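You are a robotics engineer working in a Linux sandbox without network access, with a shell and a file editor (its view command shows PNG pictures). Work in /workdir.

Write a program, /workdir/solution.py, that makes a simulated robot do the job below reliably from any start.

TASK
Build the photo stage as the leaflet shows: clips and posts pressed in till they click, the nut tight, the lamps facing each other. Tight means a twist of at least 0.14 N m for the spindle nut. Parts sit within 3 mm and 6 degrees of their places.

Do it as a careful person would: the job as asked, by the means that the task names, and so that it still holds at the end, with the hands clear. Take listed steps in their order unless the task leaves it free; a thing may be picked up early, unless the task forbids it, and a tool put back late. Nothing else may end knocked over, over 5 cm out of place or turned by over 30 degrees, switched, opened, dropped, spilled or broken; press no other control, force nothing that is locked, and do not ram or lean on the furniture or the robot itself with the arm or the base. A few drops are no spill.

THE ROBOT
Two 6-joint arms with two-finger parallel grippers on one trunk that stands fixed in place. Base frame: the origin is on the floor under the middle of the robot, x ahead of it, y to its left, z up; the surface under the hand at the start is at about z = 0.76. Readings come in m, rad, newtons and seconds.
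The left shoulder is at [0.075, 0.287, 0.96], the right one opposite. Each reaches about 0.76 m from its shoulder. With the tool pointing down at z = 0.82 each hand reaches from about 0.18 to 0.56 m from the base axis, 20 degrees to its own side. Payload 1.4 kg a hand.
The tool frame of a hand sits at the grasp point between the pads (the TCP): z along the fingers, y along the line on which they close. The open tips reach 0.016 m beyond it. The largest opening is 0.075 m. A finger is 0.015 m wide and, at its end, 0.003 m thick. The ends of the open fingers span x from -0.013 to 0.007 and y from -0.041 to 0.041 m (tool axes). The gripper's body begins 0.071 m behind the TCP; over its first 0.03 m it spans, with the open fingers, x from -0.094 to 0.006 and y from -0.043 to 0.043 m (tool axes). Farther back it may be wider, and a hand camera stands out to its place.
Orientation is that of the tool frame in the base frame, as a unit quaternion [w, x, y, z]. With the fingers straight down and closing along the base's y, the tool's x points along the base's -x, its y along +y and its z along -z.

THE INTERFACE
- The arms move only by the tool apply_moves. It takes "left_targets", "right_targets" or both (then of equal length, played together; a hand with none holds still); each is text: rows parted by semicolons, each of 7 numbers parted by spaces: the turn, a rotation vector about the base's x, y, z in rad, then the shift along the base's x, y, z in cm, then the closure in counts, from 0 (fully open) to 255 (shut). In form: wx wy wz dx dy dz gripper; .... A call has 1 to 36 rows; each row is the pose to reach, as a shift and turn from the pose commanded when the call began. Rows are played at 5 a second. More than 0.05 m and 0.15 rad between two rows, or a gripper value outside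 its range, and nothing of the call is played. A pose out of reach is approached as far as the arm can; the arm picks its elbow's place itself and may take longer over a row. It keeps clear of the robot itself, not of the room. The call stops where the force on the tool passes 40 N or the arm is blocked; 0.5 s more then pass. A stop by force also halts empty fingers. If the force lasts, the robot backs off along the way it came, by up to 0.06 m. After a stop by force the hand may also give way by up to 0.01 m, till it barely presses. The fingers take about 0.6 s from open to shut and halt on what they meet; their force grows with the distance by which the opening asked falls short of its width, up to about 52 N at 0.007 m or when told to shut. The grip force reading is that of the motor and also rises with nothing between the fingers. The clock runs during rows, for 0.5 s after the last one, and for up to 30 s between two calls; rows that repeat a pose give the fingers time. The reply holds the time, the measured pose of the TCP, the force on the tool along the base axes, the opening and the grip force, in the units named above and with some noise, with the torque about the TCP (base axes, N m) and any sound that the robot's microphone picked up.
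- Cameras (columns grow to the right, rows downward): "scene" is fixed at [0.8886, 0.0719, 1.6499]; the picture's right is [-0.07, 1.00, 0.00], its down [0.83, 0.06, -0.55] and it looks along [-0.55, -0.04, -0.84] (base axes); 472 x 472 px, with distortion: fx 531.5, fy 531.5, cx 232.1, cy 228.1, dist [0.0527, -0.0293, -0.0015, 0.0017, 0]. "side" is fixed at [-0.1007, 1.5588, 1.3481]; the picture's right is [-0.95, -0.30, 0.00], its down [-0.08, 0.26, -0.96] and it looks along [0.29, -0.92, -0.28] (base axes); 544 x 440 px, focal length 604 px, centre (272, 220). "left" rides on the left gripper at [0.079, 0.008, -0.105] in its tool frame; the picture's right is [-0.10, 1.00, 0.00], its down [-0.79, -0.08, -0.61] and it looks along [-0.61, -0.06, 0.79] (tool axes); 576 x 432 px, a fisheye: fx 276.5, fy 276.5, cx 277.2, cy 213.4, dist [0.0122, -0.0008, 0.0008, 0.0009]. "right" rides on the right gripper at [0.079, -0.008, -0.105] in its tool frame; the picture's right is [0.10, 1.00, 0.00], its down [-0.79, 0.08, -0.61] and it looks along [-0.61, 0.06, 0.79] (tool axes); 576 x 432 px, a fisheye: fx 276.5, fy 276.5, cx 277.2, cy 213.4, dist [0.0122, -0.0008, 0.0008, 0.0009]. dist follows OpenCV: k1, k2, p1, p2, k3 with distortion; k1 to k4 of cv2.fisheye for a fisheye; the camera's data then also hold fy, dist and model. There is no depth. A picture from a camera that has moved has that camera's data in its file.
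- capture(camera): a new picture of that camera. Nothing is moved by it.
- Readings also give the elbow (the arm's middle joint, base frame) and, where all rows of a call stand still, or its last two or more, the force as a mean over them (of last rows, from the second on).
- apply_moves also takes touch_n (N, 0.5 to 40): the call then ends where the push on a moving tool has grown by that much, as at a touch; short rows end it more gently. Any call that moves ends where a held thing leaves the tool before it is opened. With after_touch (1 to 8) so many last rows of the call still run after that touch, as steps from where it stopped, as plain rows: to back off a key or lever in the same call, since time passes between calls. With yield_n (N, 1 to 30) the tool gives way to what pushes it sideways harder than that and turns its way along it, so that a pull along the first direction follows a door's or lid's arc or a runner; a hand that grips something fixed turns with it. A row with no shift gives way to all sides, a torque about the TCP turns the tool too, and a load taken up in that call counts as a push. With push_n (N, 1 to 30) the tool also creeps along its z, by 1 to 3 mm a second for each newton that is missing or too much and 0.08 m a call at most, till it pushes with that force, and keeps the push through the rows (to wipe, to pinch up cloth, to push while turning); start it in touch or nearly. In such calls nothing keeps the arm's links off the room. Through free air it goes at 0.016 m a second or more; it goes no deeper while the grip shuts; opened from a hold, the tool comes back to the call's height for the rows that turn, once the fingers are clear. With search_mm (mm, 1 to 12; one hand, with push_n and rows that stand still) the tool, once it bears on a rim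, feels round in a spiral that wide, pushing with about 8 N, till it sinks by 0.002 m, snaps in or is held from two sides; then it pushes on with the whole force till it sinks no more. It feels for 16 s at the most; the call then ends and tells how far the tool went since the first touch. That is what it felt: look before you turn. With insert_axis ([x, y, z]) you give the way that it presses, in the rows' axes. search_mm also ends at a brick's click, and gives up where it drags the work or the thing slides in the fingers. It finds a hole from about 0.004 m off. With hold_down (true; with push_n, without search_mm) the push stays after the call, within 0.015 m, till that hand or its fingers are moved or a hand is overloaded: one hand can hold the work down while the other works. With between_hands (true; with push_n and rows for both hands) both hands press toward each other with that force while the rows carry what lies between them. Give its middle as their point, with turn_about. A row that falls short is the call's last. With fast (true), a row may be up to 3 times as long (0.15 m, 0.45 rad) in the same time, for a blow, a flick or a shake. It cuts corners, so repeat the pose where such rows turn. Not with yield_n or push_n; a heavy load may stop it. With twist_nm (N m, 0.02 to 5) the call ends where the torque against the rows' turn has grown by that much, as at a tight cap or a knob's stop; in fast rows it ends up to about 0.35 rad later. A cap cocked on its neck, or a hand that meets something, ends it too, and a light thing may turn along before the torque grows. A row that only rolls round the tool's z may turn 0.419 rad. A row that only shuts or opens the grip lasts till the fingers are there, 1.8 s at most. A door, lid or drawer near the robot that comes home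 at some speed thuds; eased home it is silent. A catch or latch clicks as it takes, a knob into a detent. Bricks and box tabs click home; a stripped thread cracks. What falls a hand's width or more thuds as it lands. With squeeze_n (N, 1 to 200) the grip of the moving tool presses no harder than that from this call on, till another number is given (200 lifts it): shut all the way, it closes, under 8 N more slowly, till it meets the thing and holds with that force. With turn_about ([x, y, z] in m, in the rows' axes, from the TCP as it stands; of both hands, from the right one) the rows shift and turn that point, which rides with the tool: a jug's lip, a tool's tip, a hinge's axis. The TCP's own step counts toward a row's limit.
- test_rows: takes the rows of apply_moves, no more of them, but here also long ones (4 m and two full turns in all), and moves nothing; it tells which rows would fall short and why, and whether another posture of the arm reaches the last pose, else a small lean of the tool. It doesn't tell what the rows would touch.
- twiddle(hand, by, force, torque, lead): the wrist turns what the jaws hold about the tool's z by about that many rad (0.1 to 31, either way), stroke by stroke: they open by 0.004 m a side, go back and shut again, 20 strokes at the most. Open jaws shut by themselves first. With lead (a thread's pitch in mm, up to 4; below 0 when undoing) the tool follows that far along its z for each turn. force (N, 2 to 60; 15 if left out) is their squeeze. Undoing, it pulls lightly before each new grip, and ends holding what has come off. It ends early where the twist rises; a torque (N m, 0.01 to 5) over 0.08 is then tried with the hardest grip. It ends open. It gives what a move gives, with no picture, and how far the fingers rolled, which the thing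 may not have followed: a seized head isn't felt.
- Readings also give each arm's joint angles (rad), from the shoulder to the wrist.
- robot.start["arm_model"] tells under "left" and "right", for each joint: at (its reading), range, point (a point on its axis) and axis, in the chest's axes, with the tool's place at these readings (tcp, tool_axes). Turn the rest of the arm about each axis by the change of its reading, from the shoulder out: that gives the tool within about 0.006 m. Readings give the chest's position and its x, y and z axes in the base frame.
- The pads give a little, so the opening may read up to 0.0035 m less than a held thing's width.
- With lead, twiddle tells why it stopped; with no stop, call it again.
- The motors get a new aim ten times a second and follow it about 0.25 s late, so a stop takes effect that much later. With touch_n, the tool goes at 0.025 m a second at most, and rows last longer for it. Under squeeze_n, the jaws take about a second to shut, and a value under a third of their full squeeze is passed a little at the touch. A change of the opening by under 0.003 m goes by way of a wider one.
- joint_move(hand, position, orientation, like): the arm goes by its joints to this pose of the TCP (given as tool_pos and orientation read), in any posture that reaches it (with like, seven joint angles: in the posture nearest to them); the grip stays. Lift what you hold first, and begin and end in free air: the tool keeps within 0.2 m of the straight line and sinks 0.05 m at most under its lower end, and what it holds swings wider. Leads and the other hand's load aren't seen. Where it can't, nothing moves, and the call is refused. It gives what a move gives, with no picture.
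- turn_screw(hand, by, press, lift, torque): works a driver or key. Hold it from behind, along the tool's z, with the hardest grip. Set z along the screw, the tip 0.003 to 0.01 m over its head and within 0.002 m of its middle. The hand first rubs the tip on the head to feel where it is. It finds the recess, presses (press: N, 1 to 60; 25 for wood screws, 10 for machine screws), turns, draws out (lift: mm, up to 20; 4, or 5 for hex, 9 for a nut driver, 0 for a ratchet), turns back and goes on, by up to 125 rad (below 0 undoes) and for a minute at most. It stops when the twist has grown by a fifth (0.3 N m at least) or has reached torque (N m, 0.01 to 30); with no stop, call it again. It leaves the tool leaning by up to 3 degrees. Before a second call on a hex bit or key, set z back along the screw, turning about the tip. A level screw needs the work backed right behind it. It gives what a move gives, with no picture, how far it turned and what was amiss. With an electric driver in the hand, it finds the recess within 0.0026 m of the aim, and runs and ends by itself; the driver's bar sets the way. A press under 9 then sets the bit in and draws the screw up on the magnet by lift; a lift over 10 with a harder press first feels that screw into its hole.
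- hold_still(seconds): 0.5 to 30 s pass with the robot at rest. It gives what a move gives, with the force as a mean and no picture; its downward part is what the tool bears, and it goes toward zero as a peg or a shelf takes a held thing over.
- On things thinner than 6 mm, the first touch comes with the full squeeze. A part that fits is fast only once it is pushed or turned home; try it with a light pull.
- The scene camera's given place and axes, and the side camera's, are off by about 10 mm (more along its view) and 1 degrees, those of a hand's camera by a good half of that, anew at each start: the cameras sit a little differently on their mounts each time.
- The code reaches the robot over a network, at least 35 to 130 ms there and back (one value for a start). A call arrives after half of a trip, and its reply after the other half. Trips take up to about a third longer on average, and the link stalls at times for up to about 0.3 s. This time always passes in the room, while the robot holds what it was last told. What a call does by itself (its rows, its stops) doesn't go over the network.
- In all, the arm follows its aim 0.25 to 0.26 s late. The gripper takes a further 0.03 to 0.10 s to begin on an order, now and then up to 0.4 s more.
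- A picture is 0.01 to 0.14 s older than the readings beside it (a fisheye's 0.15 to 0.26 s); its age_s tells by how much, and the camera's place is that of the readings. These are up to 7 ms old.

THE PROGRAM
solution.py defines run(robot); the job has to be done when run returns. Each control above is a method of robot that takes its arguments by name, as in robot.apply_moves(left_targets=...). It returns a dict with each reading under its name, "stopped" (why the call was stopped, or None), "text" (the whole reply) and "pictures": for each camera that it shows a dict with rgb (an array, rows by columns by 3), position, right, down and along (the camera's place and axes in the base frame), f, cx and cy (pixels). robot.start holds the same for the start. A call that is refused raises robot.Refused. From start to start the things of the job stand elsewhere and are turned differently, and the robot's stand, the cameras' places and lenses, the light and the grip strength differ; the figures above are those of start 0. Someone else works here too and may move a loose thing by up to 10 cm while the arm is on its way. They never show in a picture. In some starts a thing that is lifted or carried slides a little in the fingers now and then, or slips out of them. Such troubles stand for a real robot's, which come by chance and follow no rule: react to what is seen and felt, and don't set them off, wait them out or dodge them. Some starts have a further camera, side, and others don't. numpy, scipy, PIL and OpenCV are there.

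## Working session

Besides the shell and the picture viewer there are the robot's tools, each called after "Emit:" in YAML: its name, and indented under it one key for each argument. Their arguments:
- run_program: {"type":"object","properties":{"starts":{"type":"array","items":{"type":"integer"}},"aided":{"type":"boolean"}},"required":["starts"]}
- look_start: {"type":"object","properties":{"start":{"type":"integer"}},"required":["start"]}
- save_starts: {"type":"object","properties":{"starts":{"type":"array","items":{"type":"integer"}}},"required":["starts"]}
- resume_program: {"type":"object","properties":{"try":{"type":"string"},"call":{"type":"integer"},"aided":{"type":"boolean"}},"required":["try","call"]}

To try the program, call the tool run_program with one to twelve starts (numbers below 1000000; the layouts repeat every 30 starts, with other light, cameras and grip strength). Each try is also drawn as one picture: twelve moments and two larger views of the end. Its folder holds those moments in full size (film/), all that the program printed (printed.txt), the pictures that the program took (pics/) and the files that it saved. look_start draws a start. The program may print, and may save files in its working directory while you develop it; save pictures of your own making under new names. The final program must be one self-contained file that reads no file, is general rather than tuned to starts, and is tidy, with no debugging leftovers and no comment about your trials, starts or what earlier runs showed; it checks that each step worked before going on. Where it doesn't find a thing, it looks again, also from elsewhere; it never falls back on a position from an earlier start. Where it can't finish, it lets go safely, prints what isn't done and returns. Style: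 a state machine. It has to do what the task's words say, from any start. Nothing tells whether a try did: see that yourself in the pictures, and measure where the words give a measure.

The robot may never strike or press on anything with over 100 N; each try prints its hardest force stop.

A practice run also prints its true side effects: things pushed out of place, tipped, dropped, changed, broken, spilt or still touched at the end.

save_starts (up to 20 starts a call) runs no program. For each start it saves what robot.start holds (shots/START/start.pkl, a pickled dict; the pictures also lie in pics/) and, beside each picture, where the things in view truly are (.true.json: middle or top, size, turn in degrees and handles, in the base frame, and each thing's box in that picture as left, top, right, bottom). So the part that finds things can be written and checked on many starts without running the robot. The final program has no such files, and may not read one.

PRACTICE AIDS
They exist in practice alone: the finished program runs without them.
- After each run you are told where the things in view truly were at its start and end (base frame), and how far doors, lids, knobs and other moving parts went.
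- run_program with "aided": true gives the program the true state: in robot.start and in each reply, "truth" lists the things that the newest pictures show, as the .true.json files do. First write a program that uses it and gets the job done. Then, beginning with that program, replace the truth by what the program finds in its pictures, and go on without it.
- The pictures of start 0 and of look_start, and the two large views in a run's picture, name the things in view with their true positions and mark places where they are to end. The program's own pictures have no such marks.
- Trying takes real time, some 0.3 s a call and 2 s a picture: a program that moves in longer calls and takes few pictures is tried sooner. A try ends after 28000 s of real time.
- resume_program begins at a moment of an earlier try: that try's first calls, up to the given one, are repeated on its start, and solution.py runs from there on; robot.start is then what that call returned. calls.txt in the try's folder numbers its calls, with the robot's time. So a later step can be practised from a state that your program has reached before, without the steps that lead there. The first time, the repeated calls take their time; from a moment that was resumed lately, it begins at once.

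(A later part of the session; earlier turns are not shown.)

```bash
cd /workdir; cat src/survey.py src/search.py src/skills.py
```

```text
# ---------------------------------------------------------------- getting one's bearings

class Surveyor(Body):
    """Learns the arms' errors from pictures of the base."""

    def __init__(self, robot):
        super().__init__(robot)
        self.base, self.board = self.world.add('base'), self.world.add('board')
        self.shots = []

    def calibrate_mount(self, hand):
        for lean, y in ((1.0, 0.25), (1.2, 0.4), (0.8, 0.15), (1.4, 0.3)):
            self.travel_to(hand, tool_pose([0.42, y * SIDE[hand], 1.1], 0, lean))
            if self.world.check_mount(self.look(hand)):
                return

    def sight_base(self, view, searching):
        """Takes in the base from a picture; searching, also where it is far from where it was thought to be."""
        world, base, cam = self.world, self.base, self.world.camera(view.hand)
        matches = [world.match(view, base)] if base.found else []
        if searching and not any(m.quality > 0.75 for m in matches):
            for T in base_guesses(view, cam):
                guess = fit(view, cam, base.solids, T, spread(2, 1, 3, 5), world.bodies(base))
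                if guess.quality > 0.6 and not base.found:
                    world.put(base, None, pose(rz(heading_of(guess.T)), np.r_[guess.T[:2, 3], BASE_TOP]),
                              spread(0.05, 10, 50, 0.3))
                if guess.quality > 0.6:
                    matches.append(world.match(view, base, guess.T, False))
        best = max(matches, key=lambda m: m.quality, default=None)
        if best is None or best.quality < 0.6 or best.count < 60:
            return False
        world.believe(view, base, best)
        return True

    def shoot(self, hand):
        """A picture that is kept, with the arm's state, to be gone over again."""
        view = self.look(hand)
        self.shots.append((view, {h: copy.copy(arm) for h, arm in self.arms.items()}))
        return view

    def overlook(self, hand, target, near=0.28):
        """Goes high over a place, to look down on it as steeply as may be; tells whether it could."""
        room = Room(self.world, hand, other=False)
        views = [(unit(target - (T @ MOUNTS[hand])[:3, 3])[2] + 0.1 * abs(q[5]), q)
                 for q, T in viewpoints(self.world, hand, target, near, near + 0.09, self.chance, 500, (-0.1, 0.7))
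                 if T[2, 3] > 0.95]
        for _, q in sorted(views, key=lambda view: view[0]):
            if room.clearance(q, OPENING, far=0.05) > 0.04:
                self.park(OTHER[hand])
                self.travel(hand, q, OPENING)
                return True
        return False

    def find_base(self, hand):
        """Looks down on the table here and there until the base shows."""
        places = [np.array([x, y, BASE_TOP]) for x, y in ((0.47, 0.1), (0.47, -0.05), (0.47, 0.25), (0.35, 0.1),
                                                          (0.58, 0.1), (0.45, -0.2), (0.4, 0.35))]
        for place in [self.base.T[:3, 3]] * self.base.found + places:
            if self.overlook(hand, place, 0.33) and self.sight_base(self.shoot(hand), True):
                return
        raise Trouble('the base is not to be seen')

    def calibrate(self, hand, count=7):
        """Looks at the base from postures that lie far apart."""
        self.find_base(hand)
        room, middle = Room(self.world, hand), self.base.T[:3, 3]
        choices = [q for q, T in viewpoints(self.world, hand, middle, 0.24, 0.36, self.chance, 400)
                   if T[2, 3] > 0.94 and T[0, 3] < middle[0] + 0.03 and room.clearance(q, OPENING, far=0.05) > 0.04]
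        tried, taken, scale = [self.arms[hand].q], 1, np.array([2, 1.5, 1.5, 1, 1, 0.5])
        while taken < count and len(tried) < 2 * count and choices:
            tried.append(choices.pop(cdist(choices * scale, tried * scale).min(1).argmax()))
            self.travel(hand, tried[-1])
            taken += self.sight_base(self.shoot(hand), True)
        if taken < 4:
            raise Trouble('too few pictures of the base')

    def review(self):
        """Goes over the kept pictures again, now that the errors are roughly known."""
        world, now = self.world, dict(self.arms)
        for hand in HANDS:
            k = np.delete(world.k[hand], MOUNT)
            world.P[k], world.P[:, k] = 0, 0
            world.P[k, k] = (np.delete(ARM_SPREAD, MOUNT) * 0.7) ** 2
        world.put(self.base, None, self.base.T, spread(0.05, 1, 5, 0.3))
        for searching in (True, False):
            for view, arms in self.shots:
                self.arms.update(arms)
                world.age()
                self.sight_base(view, searching)
                self.place(view)
        self.arms.update(now)
        world.age()

    def survey(self, places):
        """Pictures from over some places, each taken by the nearer hand if it can."""
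        views = []
        for place in sorted(places, key=lambda place: place[1]):
            for hand in sorted(HANDS, key=lambda hand: np.linalg.norm(shoulder(hand) - place)):
                if self.overlook(hand, place):
                    views.append(self.look(hand))
                    self.sight_base(views[-1], False)
                    self.place(views[-1])
                    break
        return views


# ---------------------------------------------------------------- finding the kit and its parts

# kind: (paint, height of its patch, radius of the patch's hole, radius of the patch)
PATCHES = {'ring': ('blue', 0.009, 0.0121, 0.0235), 'platter': ('white', 0.005, 0, 0.06), 'nut': ('brass', 0.008, 0, 0.013),
           'plinth': ('red', 0.02, 0, 0.027), 'clip': ('yellow', 0.012, 0, 0.015), 'orange': ('orange', 0.005, 0, 0.022),
           'blue': ('blue', 0.005, 0, 0.022)}
# kind: (height of its outline, half its length, half its width)
OBLONGS = {'lamp': (0.034, 0.018, 0.023), 'post': (0.008, 0.04, 0.007)}
# where the racks hold things, in the board's frame (mm, degrees)
RACKED = {'post': ((112, -172, 2.5, 0), (112, -208, 2.5, 0)), 'orange': ((35, -261, 0, 90),), 'blue': ((35, -197, 0, 90),),
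          'backdrop': ((55, 293, 0, 0),)}
# the least score at which a guess is believed, in the order in which the kinds are looked for
LEAST = {'backdrop': 0.7, 'post': 0.4, 'orange': 0.75, 'blue': 0.75, 'platter': 0.55, 'plinth': 0.85, 'ring': 0.5,
         'clip': 0.8, 'nut': 0.7, 'lamp': 0.42, 'base': 0.4, 'board': 0.2}
# places to look at, in the board's frame
SURVEY = ((-0.1, 0.1, 0), (-0.08, 0.27, 0), (0.12, 0.24, 0), (-0.1, -0.1, 0), (-0.08, -0.28, 0), (0.12, -0.22, 0))


class Finder(Surveyor):
    """Finds the kit and its parts in pictures."""

    def standing(self, but=None):
        return [(t.solids, self.world.pose(t)) for t in self.world.things
                if t.found and t is not but and t.parent not in HANDS]

    def bearers(self):
        return [(t.solids, self.world.pose(t)) for t in self.world.things
                if t.found and (t in (self.base, self.board) or t.parent is self.base and t.name == 'platter')]

    def occupied(self, kind, T):
        middle = apply(T, kind.middle)
        return any(s.depth(apply(inv(self.world.pose(t)), middle)) < 0.004
                   for t in self.world.things if t.found and t.kind.holds and (t.parent is None or t.kind is kind)
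                   for s in t.solids)

    def find_board(self, views):
        ground, kind, others, guesses = Ground(views, WHOLE_TABLE), self.board.kind, self.standing(self.board), []
        for point, yaw, _ in ground.peaks(ground.racks(), 2, 0.04):
            T = pose(rz(yaw), np.r_[point[:2], BOARD])
            some = zip(*(best_views(views, apply(T, s.middle), others, 3) for s in kind.solids[1:4]))
            some = [view for three in some for view in three]
            slid = [Guess(kind, T @ pose(None, (0, y, 0)), spread(0.1, 1.5, 4, 0.5)) for y in np.arange(-3, 4) * 0.008]
            guesses += [likeliest(slid, some, others)] if some else []
        best = max(guesses, key=lambda guess: guess.score, default=None)
        if best is not None and best.score > LEAST['board']:
            self.world.put(self.board, None, best.T, spread(0.1, 0.3, 1.5, 0.5))

    def in_nest(self, thing, views, seats):
        """Guesses at a thing in the racks' places and in some seats."""
        racks = [self.world.pose(self.board) @ pose(rz(np.radians(yaw)), np.array([x, y, z]) / 1000)
                 for x, y, z, yaw in RACKED.get(thing.name, ())]
        others, cov = self.standing(thing), spread(0.7 if thing.name == 'post' else 2.5, 1, 2.2, 0.7)
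        nests = [(T, best_views(views, apply(T, thing.kind.middle), others, 5)) for T in racks + list(seats)]
        return [likeliest([Guess(thing.kind, T, cov)], some, others) for T, some in nests if some]

    def lying_at(self, thing, views, point, yaws=None):
        """The best guess at a thing that lies about a point in any of its ways."""
        kind, others, guesses = thing.kind, self.standing(thing), []
        for rest in kind.rests:
            period = 2 * np.pi / (len(kind.turns) if abs(rest[2, 2]) > 0.9 else 1)
            for yaw in np.arange(0, period - 0.01, np.pi / 6) if yaws is None else yaws:
                cov = about(spread(5, 9 if yaws is None else 5, 2.5, 3), -rz(yaw) @ rest[:3, :3] @ kind.middle)
                odd = rest[2, 2] < 0.9 and thing.name in ('lamp', 'plinth')
                guesses.append(Guess(kind, pose(rz(yaw), point) @ rest, cov, 0.08 * odd))
        some = best_views(views, point + 0.012 * UP, others, 5)
        if not some:
            return None
        best = likeliest(guesses, some, others)
        leaning = Guess(kind, best.T, about(spread(14, 6, 2, 3), -best.T[:3, :3] @ kind.middle), best.handicap + 0.02)
        return max(best, likeliest([leaning], some, others), key=lambda guess: guess.score)

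    def on_table(self, thing, views, area):
        """Guesses at a thing that lies somewhere in an area."""
        world, ground = self.world, Ground(views, area, self.bearers())
        if thing.name in OBLONGS:
            votes = ground.oblongs(OBLONGS[thing.name][0], OBLONGS[thing.name][1:])
        elif thing.name in PATCHES:
            votes = ground.spots(*PATCHES[thing.name])
        else:
            return []
        taken = [(apply(world.pose(t), t.kind.middle), min(0.8 * t.kind.size, 0.02)) for t in world.things
                 if t.found and t.kind.holds]
        guesses = [self.lying_at(thing, views, point, yaw + np.arange(4) * np.pi / 2 if thing.name in OBLONGS else None)
                   for point, yaw, _ in ground.peaks(votes, 7 if thing.name in OBLONGS else 4, 0.025, taken)]
        return [guess for guess in guesses if guess]

    def settle(self, thing, guess):
        """Notes a thing as found; one that lies about flat on a level ground is taken to lie just so."""
        kind, T, cov = thing.kind, guess.T, guess.cov + spread(0.5, 1, 1.5, 1)
        for rest, turn in itertools.product(kind.rests, kind.turns):
            up = guess.T[:3, :3] @ (rest @ turn)[2, :3]
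            R = rot(np.cross(up, UP)) @ guess.T[:3, :3]
            flat = pose(R, apply(guess.T, kind.middle) - R @ kind.middle)
            if up[2] > np.cos(0.07):
                points = apply(flat, kind.skin)
                floor = floor_at(self.bearers(), points[:, :2])
                clear = points[:, 2].min() - floor.max()
                if abs(clear) < 0.004 and np.mean(floor > floor.max() - 0.001) > 0.8:
                    T, cov = shifted(flat, -clear * UP), spread(0.4, 2, 2, 0.5)
                break
        self.world.put(thing, None, T, cov)

    def find(self, name, views, area, seats=(), leniency=1.0):
        """Looks for the missing things of one kind, first where they belong and then in an area."""
        missing = [t for t in self.world.things if t.name == name and not t.found]
        for search in (lambda: self.in_nest(missing[0], views, seats), lambda: self.on_table(missing[0], views, area)):
            for guess in sorted(search() if missing else [], key=lambda guess: -guess.score):
                if missing and guess.score > leniency * LEAST[name] and not self.occupied(guess.kind, guess.T):
                    self.settle(missing.pop(0), guess)

    def find_all(self, views=(), seats=(), leniency=1.0, scatter=0.0):
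        """Looks over the whole kit, for the board and for all that is missing."""
        places = SURVEY + scatter * self.chance.uniform(-1, 1, (len(SURVEY), 3)) * [1, 1, 0]
        middle = self.board.T if self.board.found else shifted(self.base.T, (BOARD - BASE_TOP) * UP)
        views = list(views) + self.survey(apply(middle, places))
        self.find_board(views)
        if not self.board.found:
            raise Trouble('the board is not to be seen')
        for name in LEAST:
            self.find(name, views, WHOLE_TABLE, [T for kind, T in seats if kind == name], leniency)

    def seek(self, thing, seat):
        """Looks for a thing around where it was last, then all over the table, again and again."""
        last = apply(thing.T, thing.kind.middle)
        if last[2] > TABLE - 0.02:
            turns = self.chance.uniform(0, 2) + np.arange(3) * 2.1
            views = self.survey([np.r_[last[:2], BOARD] + 0.08 * rz(turn)[:, 0] for turn in turns])
            self.find(thing.name, views, (last[:2] - 0.14, last[:2] + 0.14), [seat])
        for leniency in (1.0, 0.8):
            if not thing.found:
                self.find_all((), [(thing.name, seat)], leniency, 0.06)
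        if not thing.found:
            raise Trouble('the %s is not to be found' % thing.name)

    def observe(self, view, thing, move=None):
        """Takes in a thing from a picture if it shows there; by the spread move, if it clearly fits better so."""
        def shows(match):
            return match.quality >= 0.5 and match.count >= 20 and match.score > 0.7 * LEAST[thing.name]

        match = self.world.match(view, thing)
        if move is not None:
            other = self.world.match(view, thing, move=move)
            if shows(other) and other.score > 1.1 * match.score + 0.04:
                self.world.loosen(thing, move)
                match = other
        if shows(match):
            self.world.believe(view, thing, match)
        return shows(match)

    def mistaken(self, view, thing):
        """A lamp looks much the same from all sides: turns it if it looks rather like a turned one."""
        guesses = [Guess(thing.kind, self.world.pose(thing) @ pose(rz(i * np.pi / 2)), spread(1, 4, 2, 1.5)) for i in range(4)]
        for guess in guesses:
            guess.test(view, self.standing(thing))
        best = np.argmax([guess.score + 0.07 * (i == 0) for i, guess in enumerate(guesses)])
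        if best and guesses[best].score > LEAST['lamp']:
            thing.T = thing.T @ pose(rz(best * np.pi / 2))
            return True
        return False


# ---------------------------------------------------------------- handling parts

GRIP_FORCE = 40
SLIDE = np.diag(np.r_[np.radians([0.7, 4, 0.7]), 0.003, 0.0003, 0.003] ** 2)


def nearest_turn(kind, P, wanted):
    """The pose that looks the same as P and is nearest to a wanted one."""
    if not kind.round:
        return min((P @ turn for turn in kind.turns), key=lambda T: gap(T, wanted)[1])
    M = (inv(P) @ wanted)[:3, :3]
    return P @ pose(rz(np.arctan2(M[1, 0] - M[0, 1], M[0, 0] + M[1, 1])))


class Handler(Finder):
    """Takes parts, passes them on and puts them down."""

    def __init__(self, robot):
        super().__init__(robot)
        self.grasp = None

    def present_grasp(self, thing):
        return Grasp(inv(thing.T), self.grasp.point, self.grasp.width, flat=self.grasp.flat, rough=self.grasp.rough)

    def close_on(self, thing, hand, grasp):
        """Shuts the fingers, which square the part up and centre it; if they have it, notes it as held."""
        world, arm = self.world, self.arms[hand]
        T = inv(world.tool(hand)) @ world.pose(thing)
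        arm.shut(GRIP_FORCE / 2 if grasp.rough else GRIP_FORCE)
        if not max(0.5 * grasp.width if grasp.rough else grasp.width - 0.005, EMPTY) < arm.width < grasp.width + 0.004:
            return False
        R = rot(np.cross(T[:3, :3] @ grasp.T[:3, 1], [0, 1, 0])) @ T[:3, :3]
        cov = np.diag(np.r_[np.radians([1, 2, 1]), 0.0012, 0.0004, 0.0012] ** 2)
        world.put(thing, hand, pose(R, apply(T, grasp.point) * [1, 0, 1] - R @ grasp.point), about(cov, -R @ grasp.point))
        self.grasp = grasp
        return True

    def inspect(self, view, thing):
        """Takes in a thing from a close picture before it is grasped."""
        if thing.parent is None:
            self.world.loosen(thing, spread(0.4, 2, 1.5, 0.4))
        if thing.name == 'lamp' and thing.parent is None:
            self.mistaken(view, thing)
        if not self.observe(view, thing, spread(2, 7, 5, 1)):
            raise self.lost(thing, 'is not where it was')

    def grip(self, thing, option):
        """Goes over a part, looks, and closes on it; gives False where the look calls for another grasp."""
        world, hand, arm = self.world, option.hand, self.arms[option.hand]
        grasp = option.grasp.turned(inv(world.pose(thing)) @ option.pose)
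        before = world.pose(thing)
        self.make_room(hand, [self.joints_for(hand, before @ grasp.T)])
        self.travel_to(hand, shifted(before @ grasp.T, LIFT * UP), OPENING)
        self.inspect(self.look(hand), thing)
        grasp = grasp.turned(inv(world.pose(thing)) @ nearest_turn(thing.kind, world.pose(thing), before))
        T = world.pose(thing) @ grasp.T
        far, turn = gap(T, option.pose @ option.grasp.T)
        if far > 0.007 or turn > 0.12:
            return False
        arm.open_to(grasp.opening)
        there = self.reach(hand, shifted(T, 0.006 * UP) if grasp.flat else T) < 0.005
        if there and grasp.flat:
            self.touch_down(hand, T)
        if not (there and self.close_on(thing, hand, grasp)):
            arm.open_to(grasp.opening)
            world.loosen(thing, spread(2, 5, 3, 1))
            raise Trouble('the %s hand did not get the %s' % (hand, thing.name))
        return True

    def look_at_load(self, view, thing):
        """Takes in a held part, which may have slid in the fingers."""
        slide = about(SLIDE, -thing.T[:3, :3] @ self.grasp.point)
        self.world.loosen(thing, slide / 16)
        return self.observe(view, thing, 4 * slide)

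    def let_go(self, thing, parent, T, cov):
        hand = thing.parent
        self.arms[hand].ease()
        self.arms[hand].open_to(self.grasp.opening)
        self.world.put(thing, parent, T, cov)
        self.lift(hand, LIFT)

    def put_down(self, thing, P):
        """Sets a held part down; a roughly held one has turned in the fingers, and has to be looked for anew."""
        world, hand = self.world, thing.parent
        self.make_room(hand, [self.joints_for(hand, P @ inv(thing.T))])
        self.travel_to(hand, shifted(P, 0.025 * UP) @ inv(thing.T))
        if not self.grasp.rough:
            self.look_at_load(self.look(hand), thing)
        self.reach(hand, shifted(P, 0.007 * UP) @ inv(thing.T), 0.003)
        self.touch_down(hand, P @ inv(thing.T))
        self.let_go(thing, None, pose(P[:3, :3], np.r_[world.pose(thing)[:2, 3], P[2, 3]]), spread(0.5, 3, 2, 0.5))
        thing.found = not self.grasp.rough

    def set_aside(self, thing):
        """Puts a held part down just as it is held, on a free place if one is in reach."""
        world, hand, P = self.world, thing.parent, self.world.pose(thing)
        foot = np.r_[apply(P, thing.kind.middle)[:2], apply(P, thing.kind.skin)[:, 2].min()]
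        for spot in Planner(world, thing, self.board).spots():
            if leeway(world.joints_for(hand, shifted(P, spot - foot) @ inv(thing.T))) > 0.03:
                return self.put_down(thing, shifted(P, spot - foot))
        for _ in range(12):
            height = world.tool(hand)[2, 3]
            self.push(hand, (0, 0, 0), 2, 0.012)
            if world.tool(hand)[2, 3] > height - 0.004:
                break
        self.let_go(thing, None, world.pose(thing), spread(10, 10, 10, 10))

    def hand_over(self, thing, option):
        world, giver, taker, grasp = self.world, thing.parent, option.hand, option.grasp
        self.travel_to(giver, option.pose @ inv(thing.T))
        self.look_at_load(self.look(giver), thing)
        self.travel_to(taker, backed(world.pose(thing) @ grasp.T, 0.045), grasp.opening, polite=False)
        seen = self.look_at_load(self.look(taker), thing)
        self.reach(taker, backed(world.pose(thing) @ grasp.T, 0.036))
        seen |= self.look_at_load(self.look(taker), thing)
        T, given = world.pose(thing) @ grasp.T, self.grasp
        if not (seen and self.reach(taker, T, 0.0015) < 0.004 and self.close_on(thing, taker, grasp)):
            self.arms[taker].open_to(grasp.opening)
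            self.glide(taker, backed(T, 0.05))
            raise Trouble('the %s hand did not get the %s' % (taker, thing.name))
        self.arms[giver].open_to(given.opening)
        self.glide(giver, backed(world.tool(giver), 0.04))
        self.check_hold(taker)
```

```bash
cd /workdir; cat src/fitter.py
```

```text
# ---------------------------------------------------------------- fitting parts into their seats

# how far aside (mm) a part is set down at each try, and before which tries it is looked at
PECKS = ((0, 0), (0, 0), (1.5, 0), (-1.5, 0), (0, 1.5), (0, -1.5), (0, 0), (2, 2), (-2, -2), (2, -2), (-2, 2))
LOOKS = (0, 1, 6)


class Fitter(Handler):
    """Brings held parts into their seats, and looks how they sit."""

    def host(self, step):
        return step.host.thing if step.host else self.base

    def goal(self, step):
        return self.world.pose(self.host(step)) @ step.seat

    def height(self, step):
        """How far a part is above its seat."""
        return (inv(self.goal(step)) @ self.world.pose(step.thing))[2, 3]

    def tool_at(self, step, height):
        """The pose of the tool at which the held part is at some height over its seat."""
        return shifted(self.world.pose(self.host(step)) @ step.turned, height * UP) @ inv(step.thing.T)

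    def hover_pose(self, step):
        """The pose from which a dip of the shoulder brings the held part to the mouth of its seat."""
        hand = step.thing.parent
        q = self.joints_for(hand, self.tool_at(step, step.entry))
        up = q + np.eye(6)[1] * step.hover / jacobian(hand, q)[5, 1]
        return self.world.rough_tool(hand, up) @ inv(self.world.rough_tool(hand, q)) @ self.tool_at(step, step.entry)

    def sight_stage(self, view, step):
        seen = self.observe(view, self.base, spread(0.05, 3, 4, 0.2))
        for mark in step.marks:
            self.observe(view, mark.thing, spread(0.3, 8, 0.2, 0.3) if mark.name == 'lamp' else None)
        return seen

    def sight(self, step, hands):
        """Looks at a held part and its seat; where the base doesn't show, it is looked for."""
        thing, seen = step.thing, False
        for hand in hands:
            view = self.look(hand)
            if thing.name == 'lamp' and hand == thing.parent and self.mistaken(view, thing):
                raise Trouble('the lamp is held the other way round')
            self.look_at_load(view, thing)
            seen |= self.sight_stage(view, step)
        if not seen and len(hands) > 1:
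            self.world.loosen(self.base, spread(0, 15, 50, 0))
            self.lift(thing.parent, 0.06)
            self.find_base(OTHER[thing.parent])
            raise Trouble('the base was not where it had been')

    def watch(self, hand, step):
        """Brings a camera to see a held part and its seat from another side than the holder's camera does."""
        world, holder, thing = self.world, OTHER[hand], step.thing
        point = self.goal(step)[:3, 3] + step.entry * UP
        room, own = Room(world, hand), unit(world.camera(holder)[:3, 3] - point)
        marks = np.concatenate([apply(world.pose(thing), thing.kind.skin[::len(thing.kind.skin) // 20 + 1]),
                                point + self.chance.normal(0, 0.004, (12, 3)) * [1, 1, 0]])
        hiding = [(finger_solids(round(self.arms[holder].width * 1000)), world.tool(holder))] + self.standing()
        views = []
        for q, T in viewpoints(world, hand, point + 0.01 * UP, 0.14, 0.4, self.chance, 1500, (-0.3, 1.1), 0.5):
            eye, over = (T @ MOUNTS[hand])[:3, 3], np.abs(apply(inv(self.board.T), T[:3, 3])[:2]) < (0.17, 0.32)
            way, far = unit(eye - point), np.linalg.norm(eye - point)
            if T[2, 3] > (0.84 if over.all() else 0.92):
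                views.append((6 * far + abs(way @ own) + way[2] + 0.1 * np.abs(q - self.arms[hand].q).sum(), q, eye))
        best = None
        for cost, q, eye in sorted(views, key=lambda view: view[0])[:400]:
            if best and cost > best[0]:
                break
            if room.clearance(q, OPENING, far=0.035) > 0.03:
                rays, far = unit(marks - eye), np.linalg.norm(marks - eye, axis=1)
                along = np.clip(rays @ (room.other[:, :3] - eye).T, 0, far[:, None])
                aside = np.linalg.norm(eye + along[..., None] * rays[:, None] - room.other[:, :3], axis=-1)
                cost += 3 * np.mean((cast(hiding, eye, rays)[0] < far - 0.012) | (aside < room.other[:, 3]).any(1))
                best = (cost, q) if not best or cost < best[0] else best
        if best is None or room.route(self.arms[hand].q, best[1], OPENING) is None:
            return False
        self.travel(hand, best[1], OPENING, polite=False)
        return True

    def check_room(self, step):
        """Makes sure that the hand, as it now holds the part, can bring it all the way home."""
        hand = step.thing.parent
        room = Room(self.world, hand, [step.thing], False)
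        for height in (step.entry, 0.0025):
            T = self.tool_at(step, height)
            if room.clearance(self.joints_for(hand, T), self.grasp.width, T) < -0.001:
                raise Trouble('the %s has slid too far in the fingers' % step.title)

    def insert(self, step):
        """Lines a held part up with its seat by two cameras, and tries until it has gone in."""
        world, thing = self.world, step.thing
        hand, arm = thing.parent, self.arms[thing.parent]
        world.loosen(self.base, spread(0, 0.2, 0.4, 0))
        self.make_room(hand, [self.joints_for(hand, T) for T in (self.hover_pose(step), self.tool_at(step, 0))])
        self.travel_to(hand, shifted(self.hover_pose(step), 0.008 * UP))
        arm.ease()
        self.sight(step, [hand])
        self.glide(hand, self.hover_pose(step))
        hands = [hand] + [OTHER[hand]] * self.watch(OTHER[hand], step)
        for attempt, aside in enumerate(PECKS):
            if attempt in LOOKS:
                self.aim_at(step, (0, 0), 0.001)
                self.sight(step, hands)
                self.check_room(step)
            if self.aim_at(step, aside, 0.0004) > 0.003:
                continue
            arm.heard = []
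            self.dip(hand, self.height(step) - step.entry + 0.005, thing.T[:3, 3])
            if self.start_thread(step) if step.fix == 'screw' else self.enter(step) and self.slide_home(step):
                return
            if abs(self.height(step) - step.entry) < 0.004 and step.fix != 'screw':
                world.note_height(thing, self.host(step), step.entry - 0.0003 - self.height(step))
            arm.ease()
            if self.height(step) < step.entry - 0.004:
                self.lift(hand, step.entry + 0.002 - self.height(step))
            self.dip(hand, self.height(step) - step.entry - step.hover, thing.T[:3, 3])
        raise Trouble('the %s does not go into its seat' % step.title)

    def aim_at(self, step, aside, within):
        thing = step.thing
        hand, point = thing.parent, thing.T[:3, 3]
        T = shifted(self.tool_at(step, step.entry), np.r_[aside, 0] / 1000)
        e = self.foresee(hand, T, point)[0]
        astray = abs(self.height(step) - step.entry - step.hover - 0.003) > 0.01
        if astray or np.linalg.norm(e[3:]) > 0.005 or np.linalg.norm(e[:3]) > 0.06:
            self.glide(hand, self.hover_pose(step))
        return self.line_up(hand, T, point, within, not thing.kind.round)

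    def enter(self, step):
        """Wiggles a part that has met the rim; tells whether it is past it."""
        for force, wiggle in ((2, 1.5), (4, 3)):
            if self.height(step) > step.entry - 0.0045:
                self.push(step.thing.parent, step.thing.T[:3, 3], force, 0.003, wiggle, 12)
        return self.height(step) < step.entry - 0.0045

    def slide_home(self, step):
        """Pushes a part on till it stops; gives False where it has gone past its seat, or stuck at the mouth."""
        hand, point = step.thing.parent, step.thing.T[:3, 3]
        stuck, height = 0, self.height(step)
        while stuck < 4 and not (step.fix == 'click' and self.arms[hand].clicked()):
            self.push(hand, point, (2, 4, 7, 10)[stuck], np.clip(height + 0.002, 0.002, 0.012), min(1.5 * stuck, 2.5),
                      12 if stuck else 6)
            moved, height = height - self.height(step), self.height(step)
            if height < -0.005:
                return False
            if moved < 0.0015:
                if height < 0.002 and step.fix != 'click':
                    break
                stuck += 1
        return height < step.entry - 0.007 or self.arms[hand].clicked()

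    def release(self, step):
        self.let_go(step.thing, self.host(step), step.place, spread(0.8, 2.5, 0.3, 1.5))

    def press_top(self, step):
        """Presses on a part's top with the fingertips, harder and harder; tells whether it has clicked."""
        world, thing = self.world, step.thing
        planner = Planner(world, thing, self.board)
        options = planner.options(planner.alike(world.pose(thing)), 0.03, pokes_of(thing.kind))
        if not options:
            return False
        hand, poke = options[0].hand, options[0].grasp.turned(inv(world.pose(thing)) @ options[0].pose)
        arm, tip = self.arms[hand], apply(inv(poke.T), poke.point)
        self.make_room(hand, [self.joints_for(hand, options[0].pose @ options[0].grasp.T)])
        self.travel_to(hand, shifted(world.pose(thing) @ poke.T, 0.025 * UP), 0.04)
        view = self.look(hand)
        self.sight_stage(view, step)
        self.observe(view, thing)
        arm.open_to(poke.width)
        self.reach(hand, shifted(world.pose(thing) @ poke.T, 0.008 * UP), 0.001)
        arm.heard = []
        for force, travel in ((3, 0.008), (8, 0.002), (13, 0.002), (18, 0.002)):
            if not arm.clicked() and self.miss(hand, world.pose(thing) @ poke.T, tip)[5] < 0.006:
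                self.push(hand, tip, force, travel, 0.0, 6)
        arm.ease()
        self.lift(hand, 0.03)
        return arm.clicked()

    def turn_straight(self, step):
        """Turns a lamp on its post."""
        thing = step.thing
        planner = Planner(self.world, thing, self.board, step.troubles)
        options = planner.starts()
        if not options:
            raise Trouble('the %s is out of reach' % step.title)
        if self.grip(thing, options[0]):
            self.reach(thing.parent, self.tool_at(step, 0), 0.001)
            self.release(step)

    def examine(self, step, views):
        """Takes in a seated part from pictures; tells whether any showed it."""
        seen = False
        for view in views:
            self.sight_stage(view, step)
            seen |= self.observe(view, step.thing, spread(2, 8, 3 if step.name == 'backdrop' else 0.5, 6))
        return seen

    def fault(self, step):
        """What is amiss with a seated part: 'place', 'turn' or None."""
        e = offset(self.world.pose(step.thing), nearest_turn(step.thing.kind, self.goal(step), self.world.pose(step.thing)))
        if e[5] > 0.0027 or np.linalg.norm(e[3:5]) > 0.0023 or np.linalg.norm(e[:2]) > 0.08:
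            return 'place'
        return 'turn' if step.name == 'lamp' and abs(e[2]) > 0.05 else None


# ---------------------------------------------------------------- the nut

NOTCH = 0.05
# how far (rad) the wrist's roll is held back beyond its friction: 0.001 stands for 0.01 N m
SNUG, ENOUGH, TIGHT = 0.021, 0.023, 0.031
FREE_RUN, LONGEST_RUN = 28, 70


class NutFitter(Fitter):
    """Starts the nut on its thread, runs it down stroke by stroke, and tightens it."""

    def __init__(self, robot):
        super().__init__(robot)
        self.run_down = 0.0

    def arcs(self, hand, P, G, width, yaws):
        """The runs of yaws, clockwise, through which a hand can turn the nut at P with the grasp G."""
        room = Room(self.world, hand, [t for t in self.world.things if t.name in ('nut', 'platter')], False)

        def free(yaw):
            T = P @ pose(rz(yaw)) @ G
            q, over = (self.world.joints_for(hand, shifted(T, h * UP), False) for h in (0, 0.03))
            return leeway(q) > 0.07 and leeway(over) > 0.01 and room.clearance(q, width, T, 0.01) > 0.008

        return [list(run) for ok, run in itertools.groupby(yaws, free) if ok]

    def circle(self, hand, P, G, yaws, sink=0.0):
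        return [self.joints_for(hand, shifted(P, -sink * i / len(yaws) * UP) @ pose(rz(yaw)) @ G) for i, yaw in enumerate(yaws)]

    def start_thread(self, step):
        """Turns the nut, which lies on the spindle, and tries with a light pull whether the thread has caught."""
        world, nut = self.world, step.thing
        hand, arm, G = nut.parent, self.arms[nut.parent], inv(nut.T)
        self.push(hand, nut.T[:3, 3], 3, 0.002, 1.2, 9)
        arm.ease()
        P = world.pose(nut)
        arcs = self.arcs(hand, P, G, self.grasp.width, np.arange(0, -2.05, -0.1))
        if abs(self.height(step) - step.entry) > 0.006 or not arcs or arcs[0][0] < 0:
            return False
        goals = self.circle(hand, P, G, arcs[0], 0.0015)
        self.make_room(hand, goals)
        arm.send(arm.lead(goals))
        arm.ease()
        height = self.height(step)
        self.dip(hand, -0.009, nut.T[:3, 3])
        self.run_down = -arcs[0][-1]
        return self.height(step) < height + 0.005

    def best_stroke(self, step):
        """The hand, the grasp and the yaws of the longest stroke."""
        strokes = []
        for hand, grasp in itertools.product(HANDS, grasps_of('nut')):
            if -0.1 < grasp.T[0, 2] < 0.5:
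                G = shifted(grasp.T, 0.003 * UP)
                strokes += [(hand, G, arc) for arc in self.arcs(hand, self.goal(step), G, 0.046, np.arange(6.3, -6.3, -0.1))]
        if not strokes:
            raise Trouble('the spindle is out of reach')
        hand, G, arc = max(strokes, key=lambda stroke: min(len(stroke[2]), 40) - 25 * stroke[1][0, 2] ** 2)
        return hand, G, np.arange(arc[0], max(arc[-1], arc[0] - 4.2), -NOTCH)

    def held_back(self, arm):
        return arm.q[5] - arm.aim[5] - arm.band(arm.q)[1, 5]

    def stroke(self, hand, P, G, yaws):
        """Grips the nut and turns it till the arc ends or the twist has risen; gives the turn and the last twist."""
        arm, careful = self.arms[hand], self.run_down > FREE_RUN - 3
        self.reach(hand, P @ pose(rz(yaws[0])) @ G)
        arm.shut(40 if careful else 30)
        if not 0.02 < arm.width < 0.03:
            raise Trouble('the fingers did not get the nut')
        goals, k, twist = self.circle(hand, P, G, yaws, 0.0005), 0, 0.0
        while k < len(goals) - 1 and twist < SNUG:
            k, last = min(k + (3 if self.run_down + k * NOTCH > FREE_RUN else 12), len(goals) - 1), k
            aims = arm.lead(goals[k:last:-2][::-1])
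            arm.send(aims + aims[-1:])
            twist = self.held_back(arm)
        if twist >= SNUG:
            rate = (goals[k] - goals[k - 1]) / NOTCH
            for _ in range(8):
                if twist < TIGHT:
                    arm.send([arm.aim + rate * 0.025 * s for s in (0.5, 1, 1)])
                    twist = self.held_back(arm)
        arm.ease()
        arm.open_to(0.046)
        self.run_down += k * NOTCH
        return k * NOTCH, twist

    def tighten(self, step):
        """Turns the nut until two grips in a row find it tight; gives the hand that did it."""
        hand, G, yaws = self.best_stroke(step)
        world, arm, tight = self.world, self.arms[hand], 0
        self.park(OTHER[hand])
        self.travel_to(hand, shifted(self.goal(step), 0.03 * UP) @ pose(rz(yaws[0])) @ G, 0.046)
        for count in range(40):
            if count % 4 == 0 or tight:
                world.loosen(self.base, spread(0, 2 if tight else 0.3, 1.0, 0))
                self.sight_stage(self.look(hand), step)
            turn, twist = self.stroke(hand, self.goal(step), G, yaws)
            tight = (twist >= ENOUGH) * (1 + tight * (turn < 0.5))
            if tight == 2 or self.run_down > LONGEST_RUN:
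                break
            back = yaws[:round(turn / NOTCH) + 1:2][::-1]
            arm.follow(self.circle(hand, shifted(self.goal(step), 0.008 * UP), G, back))
        self.lift(hand, LIFT)
        world.loosen(self.base, spread(0, 3, 2, 0))
        if tight < 2:
            raise Trouble('the nut does not get tight')
        return hand
```

```bash
cd /workdir; cat src/job.py src/rec.py
```

```text
# ---------------------------------------------------------------- the state machine

MOST_TROUBLES, MOST_MOVES = 8, 40


class Job(NutFitter):
    """Each state does one piece of the work and gives the next state; after a trouble the work goes on at "again"."""

    def __init__(self, robot):
        super().__init__(robot)
        self.steps = leaflet_steps()
        self.things = [self.world.add(step.name) for step in self.steps]
        self.step, self.plan, self.hand, self.again = None, None, None, self.calibrating
        self.uncalibrated, self.troubles, self.checks = list(HANDS), 0, 0

    def run(self):
        state = self.starting
        while state:
            try:
                state = state()
            except (Trouble, self.robot.Refused) as trouble:
                state = self.troubled(state, trouble)
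        undone = [step.title for step in self.steps if not step.done]
        print('not done: ' + ', '.join(undone) if undone else 'the photo stage is built')

    def troubled(self, state, trouble):
        print('%s: %s' % (self.step.title if self.step else 'looking round', trouble))
        counter = self.step or self
        counter.troubles += 1
        if state == self.leaving:
            return None
        if state == self.giving_up:
            return self.leaving
        return self.giving_up if counter.troubles > MOST_TROUBLES else self.retreating

    def starting(self):
        for arm in self.arms.values():
            arm.anchor()
        for hand in HANDS:
            self.calibrate_mount(hand)
        return self.calibrating

    def calibrating(self):
        while self.uncalibrated:
            self.calibrate(self.uncalibrated[0])
            self.uncalibrated.pop(0)
        self.review()
        return self.surveying

    def surveying(self):
        self.again = self.surveying
        views = [view for view, _ in self.shots]
        self.find_board(views)
        self.find_all(views, scatter=0.02 * self.troubles)
        if not all(thing.found for thing in self.things):
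            self.find_all(views, leniency=0.9, scatter=0.06)
        self.shots = []
        return self.choosing

    def choosing(self):
        self.step = next((step for step in self.steps if not step.done), None)
        if self.step is None:
            return self.checking
        if self.step.thing is None:
            twins = [step for step in self.steps if step.name == self.step.name]
            things = [thing for thing in self.things if thing.name == self.step.name]
            if len(twins) > 1:
                things = min(things, things[::-1], key=lambda order: sum(map(self.bother, twins, order)))
            for step, thing in zip(twins, things):
                step.thing = thing
        return self.planning

    def bother(self, step, thing):
        """What it would cost to bring one of two like parts to a seat."""
        planner = Planner(self.world, thing, self.board)
        found = thing.found and planner.direct(planner.starts(), self.goal(step), step)
        return found[0].cost + found[1].cost if found else 20

    def planning(self):
        step, thing, self.again = self.step, self.step.thing, self.planning
        step.moves += 1
        if step.moves > MOST_MOVES:
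            return self.giving_up
        if not thing.found:
            return self.seeking
        held = thing.parent in HANDS
        self.plan = Planner(self.world, thing, self.board, step.troubles).plan(
            self.goal(step), step, self.present_grasp(thing) if held else None)
        if not held:
            return self.taking
        return {'seat': self.seating, 'board': self.setting_down, 'air': self.handing_over}[self.plan.way]

    def seeking(self):
        self.seek(self.step.thing, self.goal(self.step))
        far, _ = gap(self.world.pose(self.step.thing), self.goal(self.step))
        if far > 0.003 or self.step.fix == 'screw':
            return self.planning
        self.step.turned = nearest_turn(self.step.thing.kind, self.step.seat,
                                        inv(self.world.pose(self.host(self.step))) @ self.world.pose(self.step.thing))
        self.world.put(self.step.thing, self.host(self.step), self.step.place, spread(0.8, 10, 0.3, 1.5))
        return self.pressing if self.step.fix == 'click' else self.verifying

    def taking(self):
        if self.grip(self.step.thing, self.plan.take):
            self.lift(self.plan.take.hand, LIFT)
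        return self.planning

    def setting_down(self):
        self.put_down(self.step.thing, self.plan.then.pose)
        return self.planning

    def handing_over(self):
        self.hand_over(self.step.thing, self.plan.then)
        return self.planning

    def seating(self):
        step, self.hand = self.step, self.step.thing.parent
        step.turned = inv(self.world.pose(self.host(step))) @ self.plan.then.pose
        self.insert(step)
        self.again = {'screw': self.tightening, 'click': self.pressing, None: self.verifying}[step.fix]
        if step.fix == 'click' and self.arms[self.hand].clicked():
            self.again = self.finishing
        self.release(step)
        return self.again

    def tightening(self):
        step = self.step
        self.hand = self.tighten(step)
        self.world.put(step.thing, self.base, step.seat, spread(0.5, 1, 0.3, 3))
        if self.examine(step, [self.look(self.hand)]) and self.fault(step) and self.run_down < FREE_RUN + 6:
            raise Trouble('the nut binds before it is down')
        return self.finishing

    def pressing(self):
        step, self.again = self.step, self.pressing
        if self.press_top(step):
            return self.finishing
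        if step.troubles == 0:
            raise Trouble('no click was heard')
        return self.verifying

    def verifying(self):
        step, self.again = self.step, self.verifying
        thing, hands = step.thing, [self.hand] if self.hand else []
        if not self.examine(step, map(self.look, hands)) or self.fault(step):
            self.world.loosen(thing, spread(0.5, 1, 0.2, 1))
            place = self.world.pose(thing)[:3, 3]
            if not self.examine(step, self.survey(place + self.chance.uniform(-0.07, 0.07, (2, 3)) * [1, 1, 0])):
                self.again = self.planning
                raise self.lost(thing, 'is not in its seat')
        return {None: self.finishing, 'turn': self.turning, 'place': self.planning}[self.fault(step)]

    def turning(self):
        self.step.moves += 1
        if self.step.moves > MOST_MOVES:
            return self.giving_up
        self.turn_straight(self.step)
        return self.verifying

    def finishing(self):
        """Notes a part as seated; only a lamp's turn and the backdrop's place stay as they were seen."""
        step = self.step
        if step.name not in ('lamp', 'backdrop'):
            self.world.put(step.thing, self.host(step), step.place, spread(0.4, 0.5, 0.2, 0.3))
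        step.done = True
        if step.host and step.host.name == 'lamp' and self.fault(step.host):
            step.host.done, self.step = False, step.host
            return self.turning
        return self.choosing

    def checking(self):
        """A last look at the parts that sit loosely; one that is amiss is done again."""
        self.again, self.checks = self.checking, self.checks + 1
        if self.checks > 3:
            return self.leaving
        views = self.survey(apply(self.base.T, [(-0.06, 0.08, 0), (-0.06, -0.08, 0)]))
        for step in self.steps:
            if step.name in ('plinth', 'lamp', 'orange', 'blue', 'backdrop'):
                self.world.loosen(step.thing, spread(0.3, 1.0 * (step.name == 'lamp'), 0.2, 0.5))
                if not self.examine(step, views) or self.fault(step):
                    step.done, self.step, self.hand = False, step, None
                    return self.verifying
        return self.leaving

    def retreating(self):
        """Takes the hands off what they may touch."""
        for hand, arm in self.arms.items():
            if arm.grip and not self.load(hand):
                arm.open_to(min(OPENING, arm.width + 0.012))
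            if self.world.tool(hand)[2, 3] < 0.92 and Room(self.world, hand).clearance(arm.q, arm.width) < 0.025:
                self.lift(hand, LIFT)
        return self.again

    def giving_up(self):
        for hand in HANDS:
            if self.load(hand):
                self.set_aside(self.load(hand))
        self.retreating()
        return self.leaving

    def leaving(self):
        for hand in HANDS:
            self.park(hand)
        return None


def run(robot):
    Job(robot).run()


# ---- dev only
import pickle,time,traceback,io,zlib,base64
class Rec:
    def __init__(s,robot):
        s.r=robot; s.start=robot.start; s.Refused=robot.Refused; s.log=[]; s.n=0; s.t0=time.time(); s.t=0; s.out=open('trace.txt','w')
    def __getattr__(s,name):
        f=getattr(s.r,name)
        def call(**kw):
            try: r=f(**kw)
            except s.Refused as e:
                s.say('REFUSED',name,e); raise
            s.n+=1; s.t=r.get('time',s.t)
            k={a:b for a,b in r.items() if a not in('pictures','text') and (a!='truth' or name=='capture')}
            k['pictures']={c:{a:b for a,b in p.items() if a!='rgb'} for c,p in r.get('pictures',{}).items()}
            s.log.append(dict(n=s.n,name=name,kw=kw,reply=k))
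            if r.get('stopped') or any('reach' in a for a in r): s.say('STOP',r.get('stopped'),[a for a in r if 'reach' in a])
            if r.get('heard'): s.say('HEARD',r['heard'])
            return r
        return call
    def say(s,*a):
        print(s.n,'%.0f'%s.t,*a,file=s.out); s.out.flush()
    def note(s,**kw): s.log.append(dict(n=s.n,name='note',**kw))
    def save(s): pickle.dump(s.log,open('log.pkl','wb'))
REC=[None]; DEPTH=[0]
def say(*a): REC[0].say('  '*DEPTH[0]+' '.join(map(str,a)))
def fmt(x):
    if isinstance(x,Step): return x.title
    if isinstance(x,Thing): return x.name
    if isinstance(x,Option): return 'Opt(%s %.2f w%.0f z%s%s at %s)'%(x.hand,x.cost,x.grasp.width*1000,fmt((x.pose@x.grasp.T)[:3,2]),' rough'*x.grasp.rough,fmt(x.pose[:3,3]))
    if isinstance(x,Plan): return 'Plan(%s, %s, %s)'%(fmt(x.take),x.way,fmt(x.then))
    if isinstance(x,View): return 'view#%s'%getattr(x,'n','')
    if isinstance(x,np.ndarray): return np.array2string(x[:3,3] if x.shape==(4,4) else x,precision=4,suppress_small=True,threshold=8,max_line_width=200)
    if isinstance(x,(float,np.floating)): return '%.4g'%x
    if isinstance(x,(tuple,list)): return '('+','.join(map(fmt,x[:6]))+')'
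    if isinstance(x,(Grasp,Guess,map)): return type(x).__name__
    return str(x)
def trace(cls,name,after=None):
    f=getattr(cls,name)
    def g(self,*a,**k):
        DEPTH[0]+=1; n0=REC[0].n
        try: r=f(self,*a,**k)
        except Exception as e:
            DEPTH[0]-=1; say('[%d]'%n0,name,fmt(a),'RAISED',repr(e)); raise
        DEPTH[0]-=1; say('[%d]'%n0,name,fmt(a),'->',fmt(r),after(self,*a) if after else ''); return r
    setattr(cls,name,g)
def where(self,*a):
    st=self.step
    if st is None or st.thing is None or not st.thing.found: return ''
    e=offset(self.world.pose(st.thing),nearest_turn(st.thing.kind,self.goal(st),self.world.pose(st.thing)))
    return '| off deg %s mm %s'%(np.degrees(e[:3]).round(1),(e[3:]*1000).round(1))
def held(self,hand,*a):
    return where(self)+' strain %s'%(self.arms[hand].strain*STIFFNESS).round(2)
_send=Arm.send
def send(self,aims,grip=None,**o):
    q0=self.q; r=_send(self,aims,grip,**o)
    self.robot.note(kind='send',hand=self.hand,q0=q0,q=self.q,aim=self.aim,rows=len(aims),width=self.width,f=self.reply[self.hand+'_wrist_force'],t=self.reply[self.hand+'_ft_torque'])
    return r
Arm.send=send
_look=Body.look
def look(self,hand):
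    v=_look(self,hand); w=self.world; v.n=self.robot.n; self.robot.pics=getattr(self.robot,'pics',0)+1 if 'pics' in self.robot.__dict__ else 1
    say('look',hand,'pic',self.robot.pics)
    self.robot.note(kind='look',hand=hand,tag=None,cam=w.camera(hand),tools={h:w.tool(h) for h in HANDS},
          arms={h:{k:x for k,x in a.__dict__.items() if k not in('robot','reply','mate')} for h,a in self.arms.items()},errors=copy.deepcopy(w.errors),
          things=[(t.name,t.found,t.parent if not isinstance(t.parent,Thing) else w.things.index(t.parent),t.T.copy(),w.pose(t)) for t in w.things])
    return v
Body.look=look
_match=World.match
def match(self,view,thing,start=None,search=True,move=None):
    m=_match(self,view,thing,start,search,move); e=offset(m.T,self.pose(thing))
    say('  match',thing.name,'loose'*(move is not None),'q %.2f n %d s %.2f'%(m.quality,m.count,m.score),np.degrees(e[:3]).round(1),(e[3:]*1000).round(1))
    REC[0].note(kind='match',view=getattr(view,'n',0),thing=thing.name,index=self.things.index(thing),T=m.T,T0=self.pose(thing),cam=self.camera(view.hand),score=m.score,quality=m.quality,loose=move is not None)
    return m
World.match=match
_settle=Finder.settle
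def settle(self,thing,guess):
    _settle(self,thing,guess); say('found',thing.name,'%.2f'%guess.score,fmt(apply(thing.T,thing.kind.middle)),'z',fmt(thing.T[:3,2]),'x',fmt(thing.T[:3,0]))
Finder.settle=settle
for n in ('grip','put_down','hand_over','set_aside','watch','check_mount','mistaken','press_top','examine','fault','find_all','seek','tighten','stroke','find_board','calibrate','turn_straight','bother','park'):
    trace(World if n=='check_mount' else Job,n)
for n in ('enter','slide_home','start_thread','aim_at','sight','insert'): trace(Job,n,where)
for n in ('dip','push','reach','touch_down'): trace(Job,n,held)
trace(Job,'close_on',lambda s,t,h,g:'width %.1f of %.1f'%(s.arms[h].width*1000,g.width*1000))
trace(Job,'best_stroke'); trace(Planner,'plan')
class Freezer(pickle.Pickler):
    def persistent_id(s,o):
        if o is REC[0]: return ('robot',)
        if isinstance(o,type) and globals().get(o.__name__) is o: return ('class',o.__name__)
        for n,k in KINDS.items():
            if o is k: return ('kind',n)
            if o is k.solids: return ('solids',n)
        if isinstance(o,dict) and 'pictures' in o: return ('reply',)
        if isinstance(o,View): return ('none',)
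class Thawer(pickle.Unpickler):
    def persistent_load(s,p):
        return {'robot':lambda:REC[0],'class':lambda:globals()[p[1]],'kind':lambda:KINDS[p[1]],'solids':lambda:KINDS[p[1]].solids,'reply':lambda:REC[0].start,'none':lambda:None}[p[0]]()
def freeze(x):
    b=io.BytesIO(); Freezer(b).dump(x); return zlib.compress(b.getvalue(),1)
def thaw(b): return Thawer(io.BytesIO(zlib.decompress(b))).load()
RESUME=None; STOP_AFTER=None; SKIP=(); LIMIT=2400
def skipping(job):
    for hand in HANDS:
        if job.load(hand): job.set_aside(job.load(hand))
    job.retreating()
    bad=[job.step]
    for s in job.steps:
        if s.host in bad or any(m in bad for m in s.marks) or s.name=='plinth' and any(b.name=='nut' for b in bad) or s.name=='platter' and any(b.name=='ring' for b in bad): bad.append(s)
    for s in bad: s.done=True; s.skipped=True; print('SKIPPED',s.title)
    return job.choosing
def run(robot):
    rec=REC[0]=Rec(robot)
    if RESUME: job,state=thaw(base64.b64decode(RESUME)); state=getattr(job,state); [a.read(robot.start) for a in job.arms.values()]
    else: job=Job(rec); state=job.starting
    for s in job.steps:
        if s.title in SKIP: s.done=s.skipped=True
    try:
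        while state:
            name=state.__name__
            if name=='giving_up' and job.step and not getattr(job.step,'skipped',0) and rec.t<LIMIT: state=functools.partial(skipping,job); name='skipping'
            if name=='checking' and any(getattr(s,'skipped',0) for s in job.steps): state,name=job.leaving,'leaving'
            if rec.t>LIMIT and name in('planning','verifying'): print('TIME'); state,name=job.giving_up,'giving_up'
            say('==',name,fmt(job.step),'wall %.0f cpu %.0f'%(time.time()-rec.t0,time.process_time()))
            if not job.shots and name not in('starting','skipping'): rec.note(kind='state',state=name,step=fmt(job.step),job=freeze((job,name)))
            if name=='finishing':
                print('%s %.0f;'%(job.step.title,rec.t),end=' '); rec.save()
                if job.step.title==STOP_AFTER: break
            try: state=state()
            except (Trouble,rec.Refused) as trouble:
                say('TROUBLE',trouble); state=job.troubled(state,trouble)
    except Exception:
        print(traceback.format_exc()[-900:]); say(traceback.format_exc())
    print('undone',[s.title for s in job.steps if not s.done or getattr(s,'skipped',0)],'calls',rec.n,'t',round(rec.t),'wall',round(time.time()-rec.t0))
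    rec.save()
```

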